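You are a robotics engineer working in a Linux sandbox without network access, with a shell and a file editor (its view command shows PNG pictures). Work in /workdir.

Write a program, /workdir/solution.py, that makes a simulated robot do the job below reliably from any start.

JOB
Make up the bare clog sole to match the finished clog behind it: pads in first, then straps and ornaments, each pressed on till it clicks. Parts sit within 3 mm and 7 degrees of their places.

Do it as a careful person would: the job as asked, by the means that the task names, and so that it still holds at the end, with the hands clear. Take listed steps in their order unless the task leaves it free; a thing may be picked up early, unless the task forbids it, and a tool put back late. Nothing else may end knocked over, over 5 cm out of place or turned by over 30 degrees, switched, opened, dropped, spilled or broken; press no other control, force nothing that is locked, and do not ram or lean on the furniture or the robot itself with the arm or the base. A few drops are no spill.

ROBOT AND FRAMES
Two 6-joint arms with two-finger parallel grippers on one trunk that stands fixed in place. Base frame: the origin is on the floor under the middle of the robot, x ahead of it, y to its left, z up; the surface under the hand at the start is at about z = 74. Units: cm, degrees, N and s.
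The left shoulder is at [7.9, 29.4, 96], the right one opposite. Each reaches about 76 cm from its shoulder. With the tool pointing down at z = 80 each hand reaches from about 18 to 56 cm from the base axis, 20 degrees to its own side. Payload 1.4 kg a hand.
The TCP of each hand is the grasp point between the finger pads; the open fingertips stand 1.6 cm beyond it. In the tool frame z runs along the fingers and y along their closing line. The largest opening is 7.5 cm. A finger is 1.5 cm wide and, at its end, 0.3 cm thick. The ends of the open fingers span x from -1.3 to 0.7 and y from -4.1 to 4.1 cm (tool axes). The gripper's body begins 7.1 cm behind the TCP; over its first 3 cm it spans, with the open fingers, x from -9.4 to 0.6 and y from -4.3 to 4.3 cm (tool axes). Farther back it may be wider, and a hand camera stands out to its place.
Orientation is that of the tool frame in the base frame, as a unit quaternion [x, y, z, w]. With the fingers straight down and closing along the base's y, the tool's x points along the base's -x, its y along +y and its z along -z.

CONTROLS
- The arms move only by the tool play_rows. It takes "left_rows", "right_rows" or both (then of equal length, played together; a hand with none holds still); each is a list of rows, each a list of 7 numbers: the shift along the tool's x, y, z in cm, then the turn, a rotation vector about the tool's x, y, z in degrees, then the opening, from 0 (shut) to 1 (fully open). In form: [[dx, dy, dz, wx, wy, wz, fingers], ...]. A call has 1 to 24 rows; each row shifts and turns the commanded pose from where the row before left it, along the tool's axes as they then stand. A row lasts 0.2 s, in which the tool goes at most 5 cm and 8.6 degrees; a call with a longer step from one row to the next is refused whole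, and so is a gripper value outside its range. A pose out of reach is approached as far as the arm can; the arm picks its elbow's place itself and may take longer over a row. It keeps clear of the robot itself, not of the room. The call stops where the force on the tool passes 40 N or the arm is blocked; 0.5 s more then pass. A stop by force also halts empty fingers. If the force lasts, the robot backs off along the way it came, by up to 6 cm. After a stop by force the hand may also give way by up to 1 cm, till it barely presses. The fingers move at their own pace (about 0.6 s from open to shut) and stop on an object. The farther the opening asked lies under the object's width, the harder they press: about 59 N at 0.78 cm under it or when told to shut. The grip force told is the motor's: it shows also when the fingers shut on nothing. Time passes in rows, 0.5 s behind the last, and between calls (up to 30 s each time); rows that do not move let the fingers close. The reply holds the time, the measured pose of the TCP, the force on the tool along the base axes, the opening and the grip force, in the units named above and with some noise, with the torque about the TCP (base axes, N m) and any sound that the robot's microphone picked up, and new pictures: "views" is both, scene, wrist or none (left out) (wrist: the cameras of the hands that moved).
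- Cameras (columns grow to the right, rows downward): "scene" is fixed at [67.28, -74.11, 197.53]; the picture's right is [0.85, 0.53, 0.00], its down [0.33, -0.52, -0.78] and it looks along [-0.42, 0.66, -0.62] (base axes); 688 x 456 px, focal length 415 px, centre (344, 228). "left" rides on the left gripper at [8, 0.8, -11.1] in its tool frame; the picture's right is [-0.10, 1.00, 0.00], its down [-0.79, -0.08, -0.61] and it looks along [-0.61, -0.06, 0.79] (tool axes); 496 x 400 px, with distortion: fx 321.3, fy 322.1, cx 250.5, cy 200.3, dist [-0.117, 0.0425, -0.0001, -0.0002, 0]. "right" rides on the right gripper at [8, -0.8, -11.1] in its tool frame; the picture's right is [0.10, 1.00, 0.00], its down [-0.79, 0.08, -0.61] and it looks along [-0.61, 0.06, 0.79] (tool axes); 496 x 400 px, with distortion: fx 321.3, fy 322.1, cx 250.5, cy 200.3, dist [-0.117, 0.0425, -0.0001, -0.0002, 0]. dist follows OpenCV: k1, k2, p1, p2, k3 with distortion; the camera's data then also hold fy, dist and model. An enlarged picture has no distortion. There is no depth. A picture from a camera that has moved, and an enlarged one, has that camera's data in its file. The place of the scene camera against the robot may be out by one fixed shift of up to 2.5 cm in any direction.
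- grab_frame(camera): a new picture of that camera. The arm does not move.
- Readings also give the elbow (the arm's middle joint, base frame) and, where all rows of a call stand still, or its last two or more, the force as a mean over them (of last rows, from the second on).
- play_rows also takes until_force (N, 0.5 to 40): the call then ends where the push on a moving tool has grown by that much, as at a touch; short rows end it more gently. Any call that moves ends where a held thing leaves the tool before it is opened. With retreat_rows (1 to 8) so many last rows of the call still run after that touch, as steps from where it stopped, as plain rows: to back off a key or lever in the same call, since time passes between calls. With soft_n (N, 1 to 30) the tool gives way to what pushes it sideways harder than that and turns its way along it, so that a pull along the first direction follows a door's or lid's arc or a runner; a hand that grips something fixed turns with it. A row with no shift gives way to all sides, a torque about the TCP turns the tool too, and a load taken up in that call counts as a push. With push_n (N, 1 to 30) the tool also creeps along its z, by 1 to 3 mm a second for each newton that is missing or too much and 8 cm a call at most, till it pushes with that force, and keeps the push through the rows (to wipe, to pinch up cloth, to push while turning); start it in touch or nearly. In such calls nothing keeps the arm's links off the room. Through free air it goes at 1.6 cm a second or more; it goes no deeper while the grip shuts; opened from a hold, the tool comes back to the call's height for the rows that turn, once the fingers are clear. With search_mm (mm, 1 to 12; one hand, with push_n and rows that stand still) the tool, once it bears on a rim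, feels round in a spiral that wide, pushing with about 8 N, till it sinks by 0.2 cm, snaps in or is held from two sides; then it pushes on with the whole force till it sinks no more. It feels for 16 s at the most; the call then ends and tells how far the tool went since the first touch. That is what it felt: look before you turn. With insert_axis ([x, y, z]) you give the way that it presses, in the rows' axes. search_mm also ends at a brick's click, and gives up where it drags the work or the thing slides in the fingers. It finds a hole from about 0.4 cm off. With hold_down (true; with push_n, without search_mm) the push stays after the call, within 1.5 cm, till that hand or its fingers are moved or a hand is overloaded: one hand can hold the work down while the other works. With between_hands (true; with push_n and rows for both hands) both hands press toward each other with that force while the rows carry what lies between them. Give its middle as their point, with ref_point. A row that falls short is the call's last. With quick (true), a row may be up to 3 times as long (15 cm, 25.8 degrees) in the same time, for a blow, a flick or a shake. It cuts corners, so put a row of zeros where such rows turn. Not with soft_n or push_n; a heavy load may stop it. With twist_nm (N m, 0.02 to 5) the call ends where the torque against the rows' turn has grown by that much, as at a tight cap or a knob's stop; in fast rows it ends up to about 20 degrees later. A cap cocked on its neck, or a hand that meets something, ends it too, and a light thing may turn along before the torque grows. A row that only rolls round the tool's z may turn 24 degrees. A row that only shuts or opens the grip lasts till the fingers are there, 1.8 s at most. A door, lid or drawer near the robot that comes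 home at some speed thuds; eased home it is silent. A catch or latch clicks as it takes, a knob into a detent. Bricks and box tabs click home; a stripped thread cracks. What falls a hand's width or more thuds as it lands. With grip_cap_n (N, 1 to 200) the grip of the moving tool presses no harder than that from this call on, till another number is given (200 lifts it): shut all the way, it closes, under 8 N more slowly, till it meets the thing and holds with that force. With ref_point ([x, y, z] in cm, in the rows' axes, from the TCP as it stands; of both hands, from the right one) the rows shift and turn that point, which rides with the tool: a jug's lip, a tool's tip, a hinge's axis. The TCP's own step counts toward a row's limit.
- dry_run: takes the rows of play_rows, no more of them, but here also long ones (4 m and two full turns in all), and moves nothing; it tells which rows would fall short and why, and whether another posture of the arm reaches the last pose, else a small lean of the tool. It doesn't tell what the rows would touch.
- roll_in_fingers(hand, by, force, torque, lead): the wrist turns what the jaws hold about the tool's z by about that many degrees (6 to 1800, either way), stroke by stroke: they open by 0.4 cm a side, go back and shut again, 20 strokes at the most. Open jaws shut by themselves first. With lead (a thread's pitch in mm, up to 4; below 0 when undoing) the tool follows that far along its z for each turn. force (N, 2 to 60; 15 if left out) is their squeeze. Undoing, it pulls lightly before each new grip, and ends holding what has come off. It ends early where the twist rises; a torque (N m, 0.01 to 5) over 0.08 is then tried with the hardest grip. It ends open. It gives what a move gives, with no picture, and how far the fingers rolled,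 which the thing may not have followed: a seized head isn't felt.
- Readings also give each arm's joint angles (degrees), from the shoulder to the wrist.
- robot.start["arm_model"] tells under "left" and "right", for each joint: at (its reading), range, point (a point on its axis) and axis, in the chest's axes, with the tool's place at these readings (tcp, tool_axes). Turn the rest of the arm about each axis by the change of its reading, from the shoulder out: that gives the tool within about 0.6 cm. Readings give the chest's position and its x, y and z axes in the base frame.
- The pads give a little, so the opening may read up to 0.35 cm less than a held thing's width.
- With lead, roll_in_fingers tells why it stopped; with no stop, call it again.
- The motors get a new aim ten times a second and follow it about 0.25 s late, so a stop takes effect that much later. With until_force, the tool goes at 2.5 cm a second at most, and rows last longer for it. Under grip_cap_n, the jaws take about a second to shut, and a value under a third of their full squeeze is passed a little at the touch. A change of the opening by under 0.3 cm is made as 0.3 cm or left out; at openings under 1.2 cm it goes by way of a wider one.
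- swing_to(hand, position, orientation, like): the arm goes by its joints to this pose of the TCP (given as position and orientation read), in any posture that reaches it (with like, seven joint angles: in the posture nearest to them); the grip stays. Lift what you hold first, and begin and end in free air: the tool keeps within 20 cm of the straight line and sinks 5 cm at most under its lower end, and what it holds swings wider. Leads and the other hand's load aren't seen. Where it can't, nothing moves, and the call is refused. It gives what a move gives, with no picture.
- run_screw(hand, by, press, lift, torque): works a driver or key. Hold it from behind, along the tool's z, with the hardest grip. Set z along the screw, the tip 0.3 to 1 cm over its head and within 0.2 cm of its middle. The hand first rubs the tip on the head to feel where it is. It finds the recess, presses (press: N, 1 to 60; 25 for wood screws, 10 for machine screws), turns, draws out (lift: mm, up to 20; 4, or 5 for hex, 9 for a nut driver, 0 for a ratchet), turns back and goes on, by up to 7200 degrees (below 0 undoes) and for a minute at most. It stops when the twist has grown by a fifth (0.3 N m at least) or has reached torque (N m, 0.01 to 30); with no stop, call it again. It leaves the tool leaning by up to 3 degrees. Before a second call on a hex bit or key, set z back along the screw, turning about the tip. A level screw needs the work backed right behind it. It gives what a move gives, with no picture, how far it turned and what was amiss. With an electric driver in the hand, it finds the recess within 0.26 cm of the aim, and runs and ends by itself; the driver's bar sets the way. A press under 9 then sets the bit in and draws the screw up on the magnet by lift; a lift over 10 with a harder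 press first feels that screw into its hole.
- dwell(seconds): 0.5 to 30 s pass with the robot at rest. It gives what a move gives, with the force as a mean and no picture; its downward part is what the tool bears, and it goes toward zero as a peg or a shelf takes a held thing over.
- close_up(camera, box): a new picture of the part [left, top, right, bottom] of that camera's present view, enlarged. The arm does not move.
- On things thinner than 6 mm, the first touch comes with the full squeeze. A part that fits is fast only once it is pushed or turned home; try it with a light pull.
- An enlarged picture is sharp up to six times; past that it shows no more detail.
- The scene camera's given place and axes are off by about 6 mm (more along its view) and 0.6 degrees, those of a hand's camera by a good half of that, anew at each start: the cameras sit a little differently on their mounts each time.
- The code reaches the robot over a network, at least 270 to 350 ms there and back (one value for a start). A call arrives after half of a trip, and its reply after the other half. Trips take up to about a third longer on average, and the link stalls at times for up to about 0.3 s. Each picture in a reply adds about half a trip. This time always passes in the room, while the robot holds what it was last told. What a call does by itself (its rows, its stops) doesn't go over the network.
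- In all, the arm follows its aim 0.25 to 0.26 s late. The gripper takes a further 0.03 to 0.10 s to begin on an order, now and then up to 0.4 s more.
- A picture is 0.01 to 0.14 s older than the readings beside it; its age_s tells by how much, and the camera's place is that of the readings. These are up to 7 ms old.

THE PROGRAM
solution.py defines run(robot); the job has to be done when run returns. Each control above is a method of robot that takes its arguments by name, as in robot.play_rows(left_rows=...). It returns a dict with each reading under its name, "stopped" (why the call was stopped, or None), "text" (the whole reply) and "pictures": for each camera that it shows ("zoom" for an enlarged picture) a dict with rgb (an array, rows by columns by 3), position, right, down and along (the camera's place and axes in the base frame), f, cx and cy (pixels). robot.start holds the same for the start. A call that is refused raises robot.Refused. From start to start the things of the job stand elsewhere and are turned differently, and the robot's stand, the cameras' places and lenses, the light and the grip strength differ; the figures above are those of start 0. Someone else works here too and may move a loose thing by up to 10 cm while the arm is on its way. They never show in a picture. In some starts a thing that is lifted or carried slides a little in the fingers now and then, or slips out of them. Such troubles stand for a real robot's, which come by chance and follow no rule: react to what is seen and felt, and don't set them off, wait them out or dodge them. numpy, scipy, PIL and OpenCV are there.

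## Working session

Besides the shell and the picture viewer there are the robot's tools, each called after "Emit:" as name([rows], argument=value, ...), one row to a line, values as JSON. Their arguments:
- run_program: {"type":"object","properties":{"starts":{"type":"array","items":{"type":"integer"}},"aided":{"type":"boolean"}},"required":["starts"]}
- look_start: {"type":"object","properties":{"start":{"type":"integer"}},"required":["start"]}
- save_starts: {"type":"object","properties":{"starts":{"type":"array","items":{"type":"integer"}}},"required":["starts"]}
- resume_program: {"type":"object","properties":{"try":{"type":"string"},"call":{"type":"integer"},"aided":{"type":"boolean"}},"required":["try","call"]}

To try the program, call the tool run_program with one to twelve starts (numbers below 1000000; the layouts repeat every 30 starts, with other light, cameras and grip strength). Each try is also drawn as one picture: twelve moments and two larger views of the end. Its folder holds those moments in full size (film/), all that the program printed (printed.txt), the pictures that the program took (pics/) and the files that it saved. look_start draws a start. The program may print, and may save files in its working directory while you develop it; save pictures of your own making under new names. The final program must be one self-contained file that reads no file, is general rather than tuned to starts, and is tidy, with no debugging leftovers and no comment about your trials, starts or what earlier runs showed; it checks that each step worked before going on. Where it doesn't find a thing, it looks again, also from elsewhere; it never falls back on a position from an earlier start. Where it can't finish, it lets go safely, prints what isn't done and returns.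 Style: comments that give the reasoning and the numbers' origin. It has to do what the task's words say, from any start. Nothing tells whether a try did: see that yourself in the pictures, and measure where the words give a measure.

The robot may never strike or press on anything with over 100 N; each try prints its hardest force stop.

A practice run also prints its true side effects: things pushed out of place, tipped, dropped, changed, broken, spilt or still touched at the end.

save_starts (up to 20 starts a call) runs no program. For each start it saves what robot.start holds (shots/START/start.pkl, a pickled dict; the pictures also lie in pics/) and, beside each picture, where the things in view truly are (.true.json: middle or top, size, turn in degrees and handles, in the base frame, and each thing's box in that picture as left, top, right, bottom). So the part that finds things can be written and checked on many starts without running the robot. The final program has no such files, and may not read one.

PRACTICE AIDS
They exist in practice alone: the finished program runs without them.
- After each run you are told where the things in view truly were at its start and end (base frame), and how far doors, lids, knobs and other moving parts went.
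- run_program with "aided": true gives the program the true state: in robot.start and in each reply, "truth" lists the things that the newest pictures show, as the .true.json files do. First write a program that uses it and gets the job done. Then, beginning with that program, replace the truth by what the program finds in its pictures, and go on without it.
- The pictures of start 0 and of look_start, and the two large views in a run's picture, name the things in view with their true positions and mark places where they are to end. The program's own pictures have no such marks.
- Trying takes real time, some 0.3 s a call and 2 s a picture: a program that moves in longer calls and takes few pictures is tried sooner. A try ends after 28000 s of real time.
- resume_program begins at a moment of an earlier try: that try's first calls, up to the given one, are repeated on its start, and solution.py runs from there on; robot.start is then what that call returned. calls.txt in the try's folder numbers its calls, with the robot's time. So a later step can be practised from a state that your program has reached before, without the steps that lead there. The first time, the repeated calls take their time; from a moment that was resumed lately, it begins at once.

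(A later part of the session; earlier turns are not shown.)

```bash
cd /workdir && cat src/h_job.py
```

```text
# ----------------------------------------------------------------------------- the job


class Job(Survey):
    """Takes the parts one by one and presses them home."""

    def __init__(self, robot):
        super().__init__(robot)
        self.planner, self.refused = Planner(self.arms, self.bench), robot.Refused

    def way_down(self, arm, tool, opening=None):
        """Angles that lead from above the ceiling to HOVER above a pose of the tool."""
        q = arm.solve(shift(z=HOVER) @ tool, margin=1.0)
        if q is None:
            raise Setback("it is out of reach")
        return self.way_up(arm, q, opening)[::-1]

    def approach(self, arm, tool, opening=None):
        """Go to where the way down to a pose begins, and check from there that all is as it was."""
        top = self.way_down(arm, tool, opening)[0]
        self.use(arm)
        self.travel(arm, top, opening)
        shot = arm.shoot()
        self.update(shot)
        return shot

    def descend(self, arm, part, place, grasp):
        if self.planner.cost(arm, part, place, grasp, slack=True) == np.inf:
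            raise Setback("the way down is no longer free")
        way = self.way_down(arm, place @ grasp.tool)
        self.go(arm, way[1:] or way)
        return arm.shoot()

    def sight(self, part, shot, expected):
        """Refit a loose part. If it has been moved, the plan for it is void."""
        if part.pose is not None:
            others = self.bench.in_front(part, part.pose, shot)
            fit = fit_part(part, shot, part.pose, (0.7, 0.15, 0.5, 6), (14, 10, 6, 4, 3, 2), others)
            if fit.shown < 0.4:      # hidden from here, so the look before has to do
                return
            part.pose = self.confirm(part, shot, fit.place) if fit.merit > 0.2 else None
            if part.pose is None and fit.score > 0.85:      # the hand's shadow may spoil its colour, but not its outline
                part.pose = fit.place
        if part.pose is None:
            part.lose(expected[:3, 3])
            self.scan(shot)
        if part.pose is None or np.linalg.norm((part.pose - expected)[:3, 3]) > 2:
            raise Setback("it was not where it had been seen")
        # Found afresh, it may have come out turned by a like-looking angle.
        spin = heading(inv(part.pose) @ expected)
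        part.pose = level(part.pose) @ turn(z=spin - (0 if part.symmetry == 30 else wrap(spin, part.symmetry)))

    def see_sole(self, shot, spread=(1, 0.3, 0.7, 3), reaches=(20, 14, 10, 6, 4, 3, 2)):
        sole = self.bench.sole
        fit = fit_near(sole, shot, sole.pose, spread, reaches)
        if fit.score < 0.6:
            raise Setback("the sole was not where it had been seen")
        sole.put(fit.place)

    def see_held(self, arm, shot, slide, pivot):
        """Refit the part in the fingers. They fix it across their faces; along those it may slide and turn.

        An ornament is too small to show its distance, so its height stays as it was felt while that fits.
        """
        part, tool = arm.part, inv(arm.mount)
        zoom = self.close_up(shot, part, arm.tool() @ arm.held)
        zoom.part = shot.part = None
        guess, axes = tool @ arm.held, tool @ turn(y=np.degrees(np.arctan2(arm.held[0, 2], arm.held[2, 2])))
        spread = (slide, 0.05, 0.005 if isinstance(part, Ornament) else slide, 0.5, pivot, 0.7)
        fit = Fit(part, [zoom.sight()], guess, axes, spread, (12, 8, 5, 3, 2))
        if fit.score < 0.75:
            slid = (0.6, 0.1, 0.6, 1, 10, 2)
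            starts = [Fit(part, [shot.sight()], guess, axes, slid, (10, 6, 4, 3),
                          tool @ shift(z=1) @ turn(y=angle) @ shift(z=-1) @ arm.held).pose for angle in (0, -7, 7, -16, 16)]
            other = max((Fit(part, [zoom.sight()], guess, axes, slid, (8, 5, 3, 2), start) for start in starts),
                        key=lambda fit: fit.count)
            fit = other if other.count > 1.3 * fit.count else fit
        if fit.score < 0.3:
            raise Setback("it can't be made out in the fingers")
        shot.part = part
        shot.held = arm.held = arm.mount @ fit.pose
        if isinstance(part, Ornament) and np.linalg.norm((fit.pose - guess)[:3, 3]) > max(3 * slide, 0.3):
            raise Setback("it has slid in the fingers, so its height there isn't known")
        return fit

    def feel_height(self, arm, part, grasp):
        """A flat part is held by its top 4 to 6 mm. To get that right, the fingertips touch what it lies on."""
        arm.glide(shift(z=0.2) @ part.pose @ grasp.tool)
        touched, felt = arm.touch_down(2), Fingers.lowest(arm.tool())[2] - self.bench.in_recess(part) * part.depth / 2
        if not touched or abs(felt - part.pose[2, 3]) > 0.65:
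            self.give_up(arm, part, grasp, "the fingers didn't come down beside it")
        part.pose[2, 3] = felt

    def give_up(self, arm, part, grasp, trouble):
        part.lose(arm.tool()[:3, 3])
        self.let_go(arm, grasp.opening)
        raise Setback(trouble)

    def come_over(self, part, move):
        """Come down to just above a loose part, looking at it twice on the way."""
        arm, grasp, planned = move.arm, move.grasp, part.pose
        arm.clicked = False
        self.sight(part, self.approach(arm, planned @ grasp.tool, grasp.opening), planned)
        self.sight(part, self.descend(arm, part, part.pose, grasp), part.pose)

    def touch(self, arm, part, grasp):
        arm.glide(shift(z=0.8) @ part.pose @ grasp.tool)
        arm.clicked = False
        if not arm.touch_down(1.6):
            raise Setback("the fingertips didn't meet it")

    def drag(self, part, move):
        """The fingertips grip a part better than the mat does. A command 0.6 cm too low keeps some 5 N on it."""
        arm = move.arm
        self.come_over(part, move)
        self.touch(arm, part, move.grasp)
        way = shift(*(move.to - part.pose)[:2, 3], -0.6)
        part.lose(move.to[:3, 3])
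        arm.glide(way @ arm.tool(), 0.5, fine=False)
        arm.glide(shift(z=HOVER) @ arm.tool())

    def pick(self, part, move):
        arm, grasp = move.arm, move.grasp
        self.come_over(part, move)
        if isinstance(part, Strap):
            arm.glide(part.pose @ grasp.tool)
        else:
            self.feel_height(arm, part, grasp)
        if not arm.settle_at(part.pose @ grasp.tool):
            self.give_up(arm, part, grasp, "the fingers didn't come to rest beside it")
        arm.set_fingers(0)
        part.handled = True
        # The pads give, so the gap reads up to 0.35 less than the width held.
        if not max(grasp.width - 0.45, 0.15) < arm.gap < grasp.width + 0.25:
            self.give_up(arm, part, grasp, "the fingers didn't shut on it as they should")
        arm.part, arm.held, arm.grip_gap = part, grasp.centred(inv(arm.tool()) @ part.pose), arm.gap
        place, part.pose = part.pose, None
        if self.bench.sole.bears(place):
            self.lift_off(arm, grasp)
        arm.glide(shift(z=HOVER) @ place @ grasp.tool)
        self.see_held(arm, arm.shoot(), 0.15, 2)

    def lift_off(self, arm, grasp):
        """Lift the held part a little off the sole. If it is wedged, the sole comes along; then it is left in."""
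        sole = self.bench.sole
        self.see_sole(arm.shoot())
        arm.glide(shift(z=1.3) @ arm.tool(), 0.3)
        fit = fit_near(sole, arm.shoot(), sole.pose, (0.3, 0.15, 0.4, 1), (8, 6, 4, 3, 2))
        if fit.score < 0.6 or fit.place[2, 3] - sole.pose[2, 3] > 0.35:
            arm.clicked = False
            if arm.touch_down(2):
                self.leave_in_sole(arm, grasp)
            raise Setback("the sole moved when it was lifted off")

    def leave_in_sole(self, arm, grasp):
        part, sole = arm.part, self.bench.sole
        part.seated = True
        sole.put(sole.pose)
        self.let_go(arm, grasp.opening)
        part.done = arm.clicked

    def let_go(self, arm, opening):
        arm.relax()
        arm.part = None
        arm.set_fingers(opening)
        arm.glide(arm.tool() @ shift(z=-BACK_OUT))

    def put_down(self, move):
        arm, part = move.arm, move.arm.part
        grasp = Grasp(inv(arm.held), arm.gap)
        self.approach(arm, move.to @ grasp.tool)
        if self.bench.clearance(moved_balls(move.to, part_balls(part))) < 1:
            raise Setback("the spot for it is no longer free")
        self.descend(arm, part, move.to, grasp)
        arm.glide(shift(z=0.8) @ move.to @ grasp.tool)
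        arm.clicked = False
        arm.touch_down(2)
        part.pose = level(arm.tool() @ arm.held)
        part.pose[2, 3] = level(move.to)[2, 3] if lean(move.to) > 45 else BENCH_Z
        self.let_go(arm, grasp.opening)

    def offset(self, arm, seat):
        """The held part's pose from its seat, as a step."""
        return unstep(inv(self.bench.sole.pose @ seat) @ arm.tool() @ arm.held)

    def feel_in(self, arm, seat):
        """Steer the part over its hole, bearing on the rim with about 3 N; tells whether it sank in."""
        part, sole, touches, resting = arm.part, self.bench.sole, 0, 0
        for i in range(60):
            if i % 5 == 0 and not arm.clicked:
                shot = arm.shoot()
                self.see_held(arm, shot, 0.05, 0.7)
                self.see_sole(shot, (0.15, 0.1, 0.3, 0.5), (6, 4, 3, 2))
            off = self.offset(arm, seat)
            sunk = part.depth - off[2]
            # Heights are known to 0.15 cm only, so half the depth will do if it stays there. A pad can
            # jam aslant at that depth, so it is worked for longer.
            resting = resting + 1 if sunk > part.caught / 2 else 0
            if sunk > part.caught or resting > (18 if isinstance(part, Pad) else 6) or arm.clicked:
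                return True
            touching = arm.load > (0.6 if sunk > -0.2 else 1.2) * TOUCH
            touches += touching
            if touching and touches > 2 and sunk < -0.08 and isinstance(part, Ornament):
                # It bears on the stud, so it hangs lower in the fingers than it seemed to.
                tool, held = arm.tool(), arm.tool() @ arm.held
                arm.held = inv(tool) @ slid_to_height(held, apply(tool, arm.mount[:3, 3]), held[2, 3] + 0.5 * sunk)
            if touching and touches % 10 == 0:      # it may already hang in the chamfer, held by friction
                arm.press(apply(arm.tool(), arm.held[:3, 3]), 6)
                continue
            # If it doesn't find the hole where the pictures put it, it tries in a widening spiral.
            aside = turn(z=35 * touches)[:2, 0] * np.clip(0.012 * (touches - 4), 0, 0.25)
            if not touching:
                off[2] = off[2] - 0.3 if np.linalg.norm(off[:2] - aside) < 0.2 else part.depth + 0.1
            arm.nudge(sole.pose @ seat @ shift(*aside, off[2]) @ inv(arm.held), 0.6 * (TOUCH - arm.load) * touching)
        return False

    def push_in(self, arm, seat):
        """Find the hole and press. A strap that needs more force can be let go there; an ornament might fall off."""
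        part, arm.clicked = arm.part, False
        if not self.feel_in(arm, seat):
            raise Setback("it didn't go into its hole")
        arm.touch_down(part.depth)
        if not isinstance(part, Pad):
            arm.press(apply(arm.tool(), arm.held[:3, 3]), 30)
        if isinstance(part, Ornament) and not arm.clicked:
            raise Setback("it didn't click")

    def seat(self, move):
        arm, part, sole = move.arm, move.arm.part, self.bench.sole

        def above(height):
            return sole.pose @ move.to @ shift(z=part.depth + height)

        shot = self.approach(arm, above(0) @ inv(arm.held))
        self.see_held(arm, shot, 0.1, 1.5)
        self.see_sole(shot)
        self.see_sole(self.descend(arm, part, above(0), Grasp(inv(arm.held), arm.gap)), (0.3, 0.15, 0.4, 1), (10, 6, 4, 3, 2))
        arm.glide(above(0.4) @ inv(arm.held))
        try:
            self.push_in(arm, move.to)
        except Setback:
            if arm.part:
                self.lift_off(arm, move.grasp)
            raise
        self.leave_in_sole(arm, move.grasp)

    def gauge(self, part):
        """A part's pose in its seat's frame, or None if it isn't near. One picture can't tell its height from its place."""
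        sole, sights = self.bench.sole, []
        part.seated = True
        sole.put(sole.pose)
        for yaw in (50, -50):
            shot = self.look_at(apply(part.pose, (0, 0, part.height)), 23, yaw)
            if shot:
                self.see_sole(shot)
                zoom = shot.arm.zoom(shot, apply(part.pose, (0, 0, part.height)), 14)
                seat = fit_near(sole, zoom, sole.pose, (0.2, 0.1, 0.3, 0.5), (6, 4, 3, 2)).pose @ part.seat
                sights.append(zoom.sight(seat, self.bench.in_front(part, part.pose, shot)))
        reaches = (10, 7, 5, 3, 2) if isinstance(part, Ornament) else (22, 16, 12, 8, 5, 3, 2)
        fit = Fit(part, sights, np.eye(4), np.eye(4), (0.5, 0.5, 0.5, 8, 8, 5), reaches)
        return fit.pose if fit.score > 0.7 else None

    def press_home(self, part):
        """Press a part that sits in its hole with the shut fingertips; tells whether it is then home.

        A pad always needs this, as the fingers that hold it come to rest on the sole. Where no click
        comes, the cameras tell whether the part is down. If it leans, its high side is pressed.
        """
        top = part.rim[0][0, 2]
        for presses in range(4):
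            place = self.gauge(part)
            if place is None or np.linalg.norm(place[:2, 3]) > 0.35 or abs(heading(place)) > 6:
                break
            high = max(apply(place, part.rim[0]), key=lambda point: point[2])
            if presses and high[2] - top < 0.1 + 0.06 * presses and np.linalg.norm(place[:3, 3]) < 0.25:
                return True
            point = apply(part.pose, (*high[:2] * min(lean(place) / 5, 0.6), top))
            ways = self.planner.for_pressing(self.planner.ways_to_touch(part, point, Planner.TILTS))
            if presses == 3 or not ways:
                break
            _, arm, grasp = ways[0]
            self.see_sole(self.approach(arm, part.pose @ grasp.tool, 0))
            self.see_sole(self.descend(arm, part, part.pose, grasp))
            self.touch(arm, part, grasp)
            arm.press(Fingers.lowest(arm.tool()), 21 if isinstance(part, Pad) else 33)
            arm.glide(arm.tool() @ shift(z=-BACK_OUT))
            if arm.clicked:
                return True
        seat = part.pose
        part.lose(seat[:3, 3])
        if place is not None:
            part.pose = level(seat @ place)
        return False

    def free_hands(self):
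        for arm in self.arms:
            if arm.part:
                self.put_down(self.planner.way_out(arm))
        return True

    def advance(self, part):
        """Make the next move with a part, from how things now are; tells whether it is then home."""
        self.free_hands()
        self.find_parts(part)
        if (part.seated or self.bench.in_recess(part)) and self.press_home(part):
            part.done = True
            return True
        self.find_parts(part)
        move = self.planner.next_move(part)
        try:
            if move.kind == "drag":
                self.drag(part, move)
            else:
                self.pick(part, move)
                (self.seat if move.kind == "seat" else self.put_down)(move)
        except Setback:
            self.planner.failed.append((move.arm, move.arm.tool()))
            raise
        return part.done

    def persist(self, name, attempt, times):
        """Repeat an attempt till it tells that it is done. A setback may have shifted the sole, so that is found afresh."""
        self.planner.failed, self.vain_searches = [], 0
        for _ in range(times):
            try:
                if self.sole_in_doubt:
                    self.find_sole()
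                if attempt():
                    return
            except (Setback, self.refused) as trouble:
                print(f"{name}: {trouble}.")
                self.sole_in_doubt = True
            if self.vain_searches == 4:
                break
        raise Setback(f"{name} is given up")

    def inspect(self):
        """A last look at the ornaments, and with them at their straps. One that isn't there counts as loose again."""
        for ornament in self.bench.ornaments:
            place = self.gauge(ornament)
            if place is None or np.linalg.norm(place[:3, 3]) > 0.6:
                ornament.lose(ornament.pose[:3, 3])
        return True

    def fit_all(self):
        bench = self.bench
        # Low straps go before high ones, and so do their ornaments: then the fingers have most room.
        for part in bench.pads + bench.straps + sorted(bench.ornaments, key=lambda ornament: ornament.strap.height):
            if not part.done:
                self.persist("The " + part.name, lambda: self.advance(part), 20)

    def make_up_clog(self):
        self.persist("The calibration", self.calibrate, 4)
        self.persist("The pattern", self.read_pattern, 4)
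        self.fit_all()
        self.persist("The last look", self.inspect, 3)
        self.fit_all()

    def put_down_all(self):
        self.sole_in_doubt = False
        self.persist("Putting down", self.free_hands, 3)

    def park(self):
        self.use(None)


def run(robot):
    job = Job(robot)
    for stage in (job.make_up_clog, job.put_down_all, job.park):
        try:
            stage()
        except (Setback, robot.Refused) as trouble:
            print(f"{trouble}.")
    left = [part.name for part in job.bench.parts if not part.done]
    print("Not done: " + ", ".join(left) + "." if left else "The clog is made up.")
```

```bash
cd /workdir && cat src/a_base.py src/d_arm.py
```

```text
"""Make up a clog: two pads, three straps, three ornaments, each pressed home on the bare sole.

The fits have 0.5 mm of play while the arms are off by a centimetre, so nothing is placed by
dead reckoning. Every part and the sole have a small 3-D model that is fitted to the hand camera's
pictures; part and seat are measured in the same picture and the difference is steered to zero.
Units are cm, degrees and newtons. A pose is a 4 x 4 matrix.
"""
import cv2
import numpy as np
from scipy.optimize import least_squares
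from scipy.spatial.transform import Rotation


class Setback(Exception):
    """A step didn't work out; the part is looked for afresh and tried again."""


# ----------------------------------------------------------------------------- geometry


def rot(vector):
    """Rotation matrix of a rotation vector in degrees."""
    return cv2.Rodrigues(np.radians(np.asarray(vector, float)))[0]


def rotvec(matrix):
    return Rotation.from_matrix(matrix[:3, :3]).as_rotvec(degrees=True)


def pose(matrix=None, place=(0, 0, 0)):
    out = np.eye(4)
    if matrix is not None:
        out[:3, :3] = matrix[:3, :3]
    out[:3, 3] = place
    return out


def shift(x=0.0, y=0.0, z=0.0):
    return pose(None, (x, y, z))


def turn(x=0.0, y=0.0, z=0.0):
    return pose(rot((x, y, z)))


def step(six):
    """Pose from a shift and a rotation vector, the order of a row of play_rows."""
    return pose(rot(six[3:]), six[:3])


def unstep(matrix):
    return np.r_[matrix[:3, 3], rotvec(matrix)]


def inv(matrix):
    return pose(matrix[:3, :3].T, -matrix[:3, :3].T @ matrix[:3, 3])


def difference(goal, now):
    """Shift and turn, in the base axes, that take one pose to another."""
    return np.r_[goal[:3, 3] - now[:3, 3], rotvec(goal[:3, :3] @ now[:3, :3].T)]


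def apply(matrix, points):
    return np.asarray(points, float) @ matrix[:3, :3].T + matrix[:3, 3]


def unit(vectors):
    return vectors / (np.linalg.norm(vectors, axis=-1, keepdims=True) + 1e-12)


def heading(matrix, axis=0):
    """Direction of one of a pose's axes, seen from above."""
    return np.degrees(np.arctan2(matrix[1, axis], matrix[0, axis]))


def lean(matrix):
    """Angle between a pose's z and the vertical."""
    return np.degrees(np.arccos(np.clip(matrix[2, 2], -1, 1)))


def level(matrix):
    """The pose with the axis that is nearest to the vertical made vertical."""
    up = matrix[:3, np.abs(matrix[2, :3]).argmax()]
    return pose(rot(np.degrees(np.cross(up, (0, 0, np.sign(up[2]))))) @ matrix[:3, :3], matrix[:3, 3])


def slid_to_height(place, eye, z):
    """A thing seen from `eye`, moved along the line of sight to a height: the picture can hardly tell the two apart."""
    ray = place[:3, 3] - eye
    return shift(*ray * (z - place[2, 3]) / ray[2]) @ place


def wrap(angle, period=360.0):
    return (angle + period / 2) % period - period / 2


def nearest_rotation(matrix):
    u, _, v = np.linalg.svd(matrix)
    return u @ v


def along_line(points, gap):
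    """Points about `gap` apart on a polyline, with its direction at each."""
    points = np.asarray(points, float)
    pieces = np.diff(points, axis=0)
    ends = np.r_[0, np.cumsum(np.linalg.norm(pieces, axis=1))]
    count = max(1, round(ends[-1] / gap))
    at = (np.arange(count) + 0.5) * ends[-1] / count
    i = np.searchsorted(ends, at) - 1
    return points[i] + pieces[i] * ((at - ends[i]) / np.diff(ends)[i])[:, None], unit(pieces[i])


def ellipse(a, b, count=48):
    angle = np.linspace(0, 2 * np.pi, count, endpoint=False)
    return np.c_[a * np.cos(angle), b * np.sin(angle)]


# ----------------------------------------------------------------------------- the arms

FULL_OPENING = 7.5
TIP = 1.6                          # the fingertips stand this far beyond the TCP
JOINTS = [0, 1, 3, 4, 5, 6]        # the third of the seven listed joints never moves
# Measured by pressing on the bench and by slow sweeps to and fro: a joint's stiffness (N m per
# degree), its backlash behind the reading, and how far its command must lead before it moves.
STIFFNESS = np.radians([80, 80, 80, 10, 10, 10])
BACKLASH = np.array([0.14, 0.03, 0.01, 0.04, 0.09, 0.06])
DEAD_BAND = np.array([0.27, 0.68, 0.42, 0.38, 0.5, 0.4]) + BACKLASH
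NIMBLE = np.array([0.3, 0.3, 0.35, 1, 1, 1])      # how freely each joint is used for small steps
CAMERA_AT = (8.7, 0, -12)          # the middle of the camera's case, in the tool's frame
TOUCH = 3.0                        # in free air, friction alone reads as up to 2 N of downward force
UP = np.array([0, 0, 1.0])
DOWN = turn(y=180)                 # the tool pointing down, its camera towards the robot


class Block:
    """A box that is only ever in the way."""

    def __init__(self, place, low, high):
        self.pose, self.boxes = place, [(np.array(low), np.array(high))]
        corners = np.array([(high[0], high[1]), (low[0], high[1]), (low[0], low[1]), (high[0], low[1])])
        self.paint = Solid.prism(corners, [(low[2], 1), (high[2], 1)]).paint


def moved_balls(place, balls):
    return np.c_[apply(place, balls[:, :3]), balls[:, 3]]


def gap_between(thing, balls):
    """The least gap between a thing's boxes and balls (x, y, z, radius in the base frame)."""
    points, gap = apply(inv(thing.pose), balls[:, :3]), np.inf
    for low, high in thing.boxes:
        out = np.maximum(low - points, points - high)
        gap = min(gap, (np.linalg.norm(np.maximum(out, 0), axis=1) + np.minimum(out.max(1), 0) - balls[:, 3]).min())
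    return gap


class Fingers:
    """The two fingers, in the tool's frame."""

    # Height, front, back and thickness of a finger's sections, from its outline in the hand camera.
    SECTIONS = ((TIP, 0.6, -0.8, 0.24), (-1.23, 0.62, -2.66, 0.74), (-6.0, 0.63, -5.77, 2.7))

    def __init__(self, gap):
        inner = gap / 2 + 0.025
        self.solids = [Solid([[(front, side * inner, z), (front, side * (inner + thick), z),
                               (back, side * (inner + min(thick, 0.3)), z), (back, side * inner, z)]
                              for z, front, back, thick in self.SECTIONS]) for side in (-1, 1)]
        box = np.array([(1, 1), (-1, 1), (-1, -1), (1, -1)]) * (5.2, max(inner + 3.3, 4.8)) + (-4.3, 0)
        self.body = Solid.prism(box, [(-9, 1), (-5.5, 1)])
        # Balls (x, y, z, radius) that cover the fingers, the gripper's body and the camera on its stalk.
        balls = []
        for z in (1.3, 0.6, -0.3, -1.3, -2.8, -4.4, -6.0):
            back, thick = np.interp(-z, [-TIP, 1.23, 6], [-0.8, -3.0, -8.0]), np.interp(-z, [-TIP, 1.23, 6], [.5, .8, 2.7])
            balls += [(x, side * (inner + thick / 2), z, thick / 2)
                      for side in (-1, 1) for x in np.linspace(back + thick / 2, 0.6 - thick / 2, 3)]
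        balls += [(x, y, -8.6, 1.6) for x in (-7.8, -4.4, -1) for y in (-2.9, 0, 2.9)]
        balls += [(-4.4, 0, z, 4.0) for z in (-12, -16, -20)]
        self.balls = np.array(balls + [(*CAMERA_AT, 1.7), (5.5, 0, -13.5, 1.5), (2, 0, -14, 1.5)])

    @classmethod
    def lowest(cls, tool):
        """Where the shut fingers' ends touch a level surface: at their middle, or at a corner if the tool leans."""
        corners = apply(tool, [(x, 0, TIP) for x in cls.SECTIONS[0][1:3]])
        share = np.clip(0.5 + (corners[1, 2] - corners[0, 2]) / 0.2, 0, 1)
        return share * corners[0] + (1 - share) * corners[1]

    def look_for(self, cues, seen_at):
        others = cues.hidden
        cues.hidden = cv2.dilate(self.body.paint(cues.view, seen_at, cues.view.blank()), np.ones((41, 41)))
        for solid in self.solids:
            cues.outline(solid, seen_at, "finger")
        cues.hidden = others

    def paint(self, view, seen_at, mask):
        for solid in self.solids + [self.body]:
            solid.paint(view, seen_at, mask)
        return mask


def told_camera(picture):
    return pose(nearest_rotation(np.transpose([picture[axis] for axis in ("right", "down", "along")])), picture["position"])


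class Shot:
    """A hand camera's picture together with the state of the arm that took it."""

    def __init__(self, arm, picture):
        self.arm, self.view = arm, View(picture)
        self.joints, self.fingers = arm.q, Fingers(max(arm.gap, 0.0))
        self.part, self.held = arm.part, arm.held

    @property
    def camera(self):
        return self.arm.tool(self.joints) @ self.arm.mount

    def hidden(self, others=(), margin=3):
        """Mask of what the hand covers, and of what other things (thing, pose in the base frame) cover."""
        mask, to_camera = self.fingers.paint(self.view, inv(self.arm.mount), self.view.blank()), inv(self.camera)
        if self.part:
            self.part.paint(self.view, inv(self.arm.mount) @ self.held, mask)
        for thing, place in others:
            if apply(to_camera, place[:3, 3])[2] > 6:
                thing.paint(self.view, to_camera @ place, mask)
        return cv2.dilate(mask, np.ones((2 * margin + 1,) * 2))

    def sight(self, frame=np.eye(4), others=()):
        return self.view, self.hidden(others), frame


class Arm:
    """One arm. It is steered by its joint angles, since its errors (offsets, friction, give) lie there.

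    `q` are the angles as read and `aim` as commanded. Poses are true ones: they include the offsets
    of the joints and of the arm's foot, and the camera's mount, that calibration finds.
    """

    # The robot keeps its hands 2.2 cm from the plate that the arms stand on, whatever their opening.
    # Both shapes are fitted to where dry_run says that rows would fall short.
    PLATE, HAND = Block(np.eye(4), (-20, -42, 80.4), (14.4, 42, 85.4)), Fingers(3.0).balls

    def __init__(self, robot, side):
        self.robot, self.side = robot, side
        start = robot.start
        model = start["arm_model"][side]
        chest = pose(np.transpose(start["chest axes"]), start["chest position"])
        self.zero, self.range = np.array(model["at"])[JOINTS], np.array(model["range"])[JOINTS]
        self.points = apply(chest, np.array(model["point"])[JOINTS])
        self.axes = unit(np.array(model["axis"])[JOINTS] @ chest[:3, :3].T)
        self.flange = chest @ pose(nearest_rotation(np.transpose(model["tool_axes"])), model["tcp"])
        self.offsets, self.foot, self.bias = np.zeros(6), np.zeros(3), np.zeros(6)
        self.q = self.aim = self.zero
        self.opening = FULL_OPENING
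        self.part, self.held = None, None       # what it holds, and that part's pose in the tool's frame
        self.grip_gap = 0.0                     # the fingers' gap when they had shut on it
        self.clicked = self.stopped = self.adrift = False
        self.read(start)
        self.aim = self.first = self.q
        self.given_mount = self.mount = inv(self.chain(self.q)[0]) @ told_camera(start["pictures"][side])

    def links(self, angles):
        """The tool's pose, and a point on each joint's axis with its direction."""
        matrix, place, points, axes = np.eye(3), np.zeros(3), [], []
        for point, axis, angle in zip(self.points, self.axes, angles - self.zero):
            points.append(matrix @ point + place)
            axes.append(matrix @ axis)
            matrix = matrix @ rot(axis * angle)
            place = points[-1] - matrix @ point
        return pose(matrix, place) @ self.flange, points, axes

    def chain(self, angles):
        """The tool's pose, and its shift and turn (base axes) for a degree of each joint."""
        tool, points, axes = self.links(angles)
        return tool, np.c_[np.radians(np.cross(axes, tool[:3, 3] - points)), axes].T

    def true_chain(self, q):
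        tool, rates = self.chain(q + self.offsets)
        tool[:3, 3] += self.foot
        return tool, rates

    def correct(self, values):
        """Take on six joint offsets, a step of the camera's mount, and how far off the TCP was read at the start."""
        self.offsets, self.mount = values[:6], self.given_mount @ step(values[6:12])
        self.foot = values[12:] + (self.chain(self.first)[0] - self.chain(self.first + self.offsets)[0])[:3, 3]

    def allows(self, q, margin):
        """Whether the arm can take these angles with `margin` degrees to spare."""
        tool, points, _ = self.links(q)
        upper, camera = unit(points[2] - points[1]), apply(tool, CAMERA_AT) - points[1]
        # Near its full stretch the elbow can't steer the tool any more. Folded up, it brings the
        # camera to the upper arm, and the robot halts when their middles are 5 cm apart.
        return ((q > self.range[:, 0] + margin).all() and (q < self.range[:, 1] - margin).all()
                and 16 + 2.5 * margin < q[2] < 166 - margin
                and np.linalg.norm(camera - upper * np.clip(camera @ upper, -6, 26)) > 6.3 + margin / 3
                and gap_between(self.PLATE, moved_balls(tool, self.HAND)) > 2.4 + margin / 4)

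    def tool(self, q=None):
        return self.true_chain(self.q if q is None else q)[0]

    def bearing(self, point):
        return np.degrees(np.arctan2(point[1] - self.points[0, 1], point[0] - self.points[0, 0]))

    def solve(self, goal, near=None, margin=4.0):
        """Readings at which the tool has this pose; None if that is within `margin` degrees of a joint's end."""
        if near is None:
            bearing = self.bearing(goal[:3, 3])
            near = (bearing * self.axes[0, 2], 35, 80, 55, 90, wrap(heading(goal, 1) - 90 - bearing))
        q, weights = np.array(near), np.array([1, 1, 1, 0.3, 0.3, 0.3])
        for _ in range(14):
            tool, rates = self.true_chain(q)
            miss, rates = difference(goal, tool) * weights, rates * weights[:, None]
            if np.linalg.norm(miss) < 0.002:
                return q if self.allows(q, margin) else None
            change = np.linalg.solve(rates.T @ rates + 1e-5 * np.eye(6), rates.T @ miss)
            q = q + change * min(1, 25 / np.abs(change).max())
        return None

    def read(self, reply):
        """Take in a reply. Joint angles and the tool's pose are both rounded, so they are merged."""
        side = self.side
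        q = np.array(reply[side + "_joint angles"])[JOINTS]
        told = pose(Rotation.from_quat(reply[side + "_orientation"]).as_matrix(), reply[side + "_position"])
        tool, rates = self.chain(q)
        weights = 0.05 / np.array([0.012, 0.012, 0.012, 0.06, 0.06, 0.06])
        rates, miss = rates * weights[:, None], difference(told, tool) * weights
        q = q + np.linalg.solve(rates.T @ rates + np.eye(6), rates.T @ miss)
        self.q = np.clip(self.q, q - BACKLASH, q + BACKLASH)
        self.gap = reply[side + "_grip_width"]
        self.load = reply[side + "_wrist_force"][2]        # how hard the tool bears down
        self.listen(reply)

    def listen(self, reply):
        self.clicked |= any(sound in str(reply.get("heard")) for sound in ("snap", "click"))
        return reply

    def play(self, aims, opening=None, **options):
        """Command these joint angles, a row each; gives the last reply."""
        self.opening = self.opening if opening is None else float(np.clip(opening, 0, FULL_OPENING))
        aims = list(aims)
        while aims:
            rows, last = [], self.aim
            while aims and len(rows) < 24:
                share = 1.0
                while True:      # a row may go 5 cm and 8.6 degrees
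                    aim = last + share * (aims[0] - last)
                    row = unstep(inv(self.chain(last)[0]) @ self.chain(aim)[0])
                    if np.linalg.norm(row[:3]) < 4.8 and np.linalg.norm(row[3:]) < 8.4:
                        break
                    share *= 0.7
                if share == 1.0:
                    aims.pop(0)
                rows.append([*map(float, row), self.opening / FULL_OPENING])
                last = aim
            reply = self.robot.play_rows(**{self.side + "_rows": rows}, **options)
            self.aim = last
            self.read(reply)
            self.stopped = reply["stopped"] or "out of reach" in reply["text"]
            # After a stop the robot puts its command where the tool is. At its limits it may also shift
            # the command without a word; then the lead that is reckoned here is more than the load explains.
            self.adrift = np.abs(self.aim - self.q - self.bias).max() > 4 + 0.8 * abs(self.load)
            if self.stopped or self.adrift:
                self.aim, self.bias = self.q, np.zeros(6)
            if self.stopped:
                aims = []
            if self.part and self.gap < 0.5 * self.grip_gap:
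                self.part.lose(self.tool()[:3, 3])
                self.part = None
                raise Setback("it slipped out of the fingers")
        return reply

    def lead(self):
        """Where each command lies in its joint's dead band, from -1 to 1."""
        return np.clip((self.aim - self.q - self.bias) / DEAD_BAND, -1, 1)

    def follow(self, path, opening=None, fine=False):
        """Go through these angles, each command leading by the joint's dead band.

        Left at the edge of their bands, shoulder and elbow may break loose later and sink a stretched
        arm by 2 cm. So their commands end inside, unless it is a `fine` move and more is to come.
        """
        start, lead, aims = self.q, self.lead(), []
        for before, q in zip([start] + path, path):
            lead = np.clip(lead + (q - before) / 0.06, -1, 1)
            aims.append(q + self.bias + lead * DEAD_BAND)
        self.play(aims if fine else aims + [aims[-1], aims[-1] - lead * DEAD_BAND * (0, 0.8, 0.8, 0, 0, 0)], opening)
        if fine and not self.stopped:
            # A joint that has moved shows where the middle of its dead band lies in this posture.
            moved = (np.abs(self.q - start) > 0.2) & (np.abs(lead) == 1)
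            self.bias = self.bias + 0.3 * moved * np.clip(path[-1] - self.q, -1.5, 1.5)

    def line(self, goal, pace):
        """Readings along the straight way to a pose, `pace` cm apart; None if a part of it is out of reach."""
        here, q, path = self.tool(), self.q, []
        way = unstep(inv(here) @ goal)
        count = int(np.ceil(max(np.linalg.norm(way[:3]) / pace, np.linalg.norm(way[3:]) / (3 * pace), 1)))
        for i in range(count):
            q = self.solve(here @ step(way * (i + 1) / count), q, margin=1.0)
            if q is None:
                return None
            path.append(q)
        return path

    def glide(self, goal, pace=1.0, fine=True):
        path = self.line(goal, pace)
        if path is None:
            raise Setback("a straight move is out of reach")
        self.follow(path, fine=fine)

    def nudge(self, goal, force=0.0):
        """A small step of the command towards a pose, and so much more force downwards.

        While it moves, the arm wavers by about a millimetre, which a stretched elbow turns into several.
        So the steps are short, and the nimble wrist does more of them than the sticky shoulder, at the
        price of a degree or so of lean. A joint that has to move also takes up a third of its dead band.
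        """
        tool, rates = self.true_chain(self.q)
        miss, weights = difference(goal, tool), 1 / np.array([0.03, 0.03, 0.03, 0.3, 0.3, 0.15])
        for part, most in ((miss[:2], 0.15), (miss[2:3], 0.15), (miss[3:], 1.0)):
            part *= min(0.7, most / (np.linalg.norm(part) + 1e-9))
        weighted = rates * weights[:, None]
        change = np.linalg.solve(weighted.T @ weighted + np.diag(1 / NIMBLE ** 2), weighted.T @ (weights * miss))
        needed = np.abs(change) * np.linalg.norm(rates[:3], axis=0) > 0.03
        change += needed * (np.sign(change) - self.lead()) * DEAD_BAND / 3
        self.play([self.aim + change + self.push_lead(tool[:3, 3], force * -UP)])

    def relax(self):
        """Bring the commands well inside the dead bands, so that nothing jumps when the fingers shut or open."""
        self.play([self.q + self.bias + 0.6 * self.lead() * DEAD_BAND] * 2)

    def settle_at(self, goal):
        """Come to rest within 2 mm of a pose and 1 mm of its height (1.7 mm if it is hard); tells whether it did."""
        relaxed = False
        for tolerance in np.linspace(0.08, 0.17, 50):
            miss = difference(goal, self.tool())
            there = abs(miss[2]) < tolerance and np.linalg.norm(miss[:2]) < 0.2
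            if there and relaxed or self.load > 3 * TOUCH:
                return there
            relaxed = there
            self.relax() if there else self.nudge(goal)
        return False

    def touch_down(self, farthest):
        """Go straight down till the tool bears on something; tells whether it did within so many cm."""
        start, fell = self.tool(), np.inf
        for _ in range(40):
            sunk = start[2, 3] - self.tool()[2, 3]
            if self.load > TOUCH and fell < 0.07 or self.clicked or sunk > farthest:
                break
            self.nudge(shift(z=-sunk - 0.3) @ start)
            fell = start[2, 3] - self.tool()[2, 3] - sunk
        return self.load > TOUCH

    def press(self, point, hardest):
        """Bear down on a point, 3 N harder at a time, till it clicks; then ease off.

        The robot gives up once its command leads by 15 cm or 20 degrees, which a leaning tool at full
        stretch reaches at 20 N. So the last of the force is given a little along the fingers, which
        loads the wrist less; at a quarter of the downward force it doesn't slide the sole.
        """
        base, along = self.aim, self.tool()[:3, 2] * (1, 1, 0)
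        leads = [self.push_lead(point, 0.7 * max(force - 10, 0) * along - force * UP) for force in range(3, hardest + 1, 3)]
        eased = base - leads[0] * 0.7
        for lead in leads:
            ahead = difference(self.tool(base + lead), self.tool())
            if self.clicked or np.linalg.norm(ahead[:3]) > 14.5 or np.linalg.norm(ahead[3:]) > 19.5:
                break
            self.play([base + lead] * 2)
            if self.stopped or self.adrift:
                return
        self.play([self.aim + (eased - self.aim) * share for share in (0.4, 0.7, 1, 1)])

    def push_lead(self, point, force):
        """How far the commands must lead for the tool to bear on a point with just this force."""
        tool, rates = self.true_chain(self.q)
        moment = np.cross(point - tool[:3, 3], force) / 100
        return (np.degrees(rates[:3]).T @ force / 100 + rates[3:].T @ moment) / STIFFNESS

    def set_fingers(self, opening):
        self.play([self.aim] * 5, opening)      # they take 0.6 s, and may start 0.4 s late

    def shoot(self):
        """A picture at rest. Without the two still rows it may show the end of the move before."""
        return Shot(self, self.play([self.aim] * 2, views="wrist")["pictures"][self.side])

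    def zoom(self, shot, point, width):
        """An enlarged picture, `width` cm across, around a point that `shot` shows."""
        seen = apply(inv(shot.camera), point)
        size = shot.view.size * np.clip(width * shot.view.focal[0] / seen[2] / shot.view.size[0], 0.2, 1)
        corner = np.clip(shot.view.project(seen) - size / 2, 0, shot.view.size - size)
        box = [int(k) for k in (*corner, *(corner + size))]
        return Shot(self, self.listen(self.robot.close_up(camera=self.side, box=box))["pictures"]["zoom"])


def calibrate(arms, sightings, finger_fits):
    """Fit each arm's offsets and its camera's mount; returns the sole's pose and the worst miss.

    Every sighting (shot, fit) shows the same level sole of known height. The spreads are those of the
    robot's description: a wrist some degrees off, a camera some millimetres and half a degree, and
    the fingertips some millimetres.
    """
    spread = np.repeat([0.8, 2.5, 0.35, 0.4, 0.45], 3)
    noise = np.array([0.05, 0.05, 0.05, 0.17, 0.17, 0.12])
    first = sightings[-1][0].camera @ sightings[-1][1].pose

    def misses(x):
        for arm, values in zip(arms, x[3:].reshape(len(arms), -1) * spread):
            arm.correct(values)
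        sole = shift(x[0], x[1], BENCH_Z + SOLE_HEIGHT) @ turn(z=x[2])
        out = [unstep(inv(sole) @ shot.camera @ fit.pose) / noise for shot, fit in sightings]
        # The fingers' outline ties the camera to the fingertips much better than it tells a turn.
        out += [unstep(shift(z=-TIP) @ arm.mount @ fit.pose @ shift(z=TIP)) / (0.015, 0.015, 0.015, 0.5, 0.5, 0.3)
                for arm, fit in finger_fits]
        return np.concatenate(out + [x[3:]])

    result = least_squares(misses, np.r_[first[:2, 3], heading(first), np.zeros(len(spread) * len(arms))],
                           loss="soft_l1", f_scale=2.0, max_nfev=25)
    left = misses(result.x)[:6 * len(sightings)].reshape(-1, 6) * noise
    x, y, yaw = result.x[:3]
    return shift(x, y, BENCH_Z + SOLE_HEIGHT) @ turn(z=yaw), np.linalg.norm(left[:, :3], axis=1).max()
```

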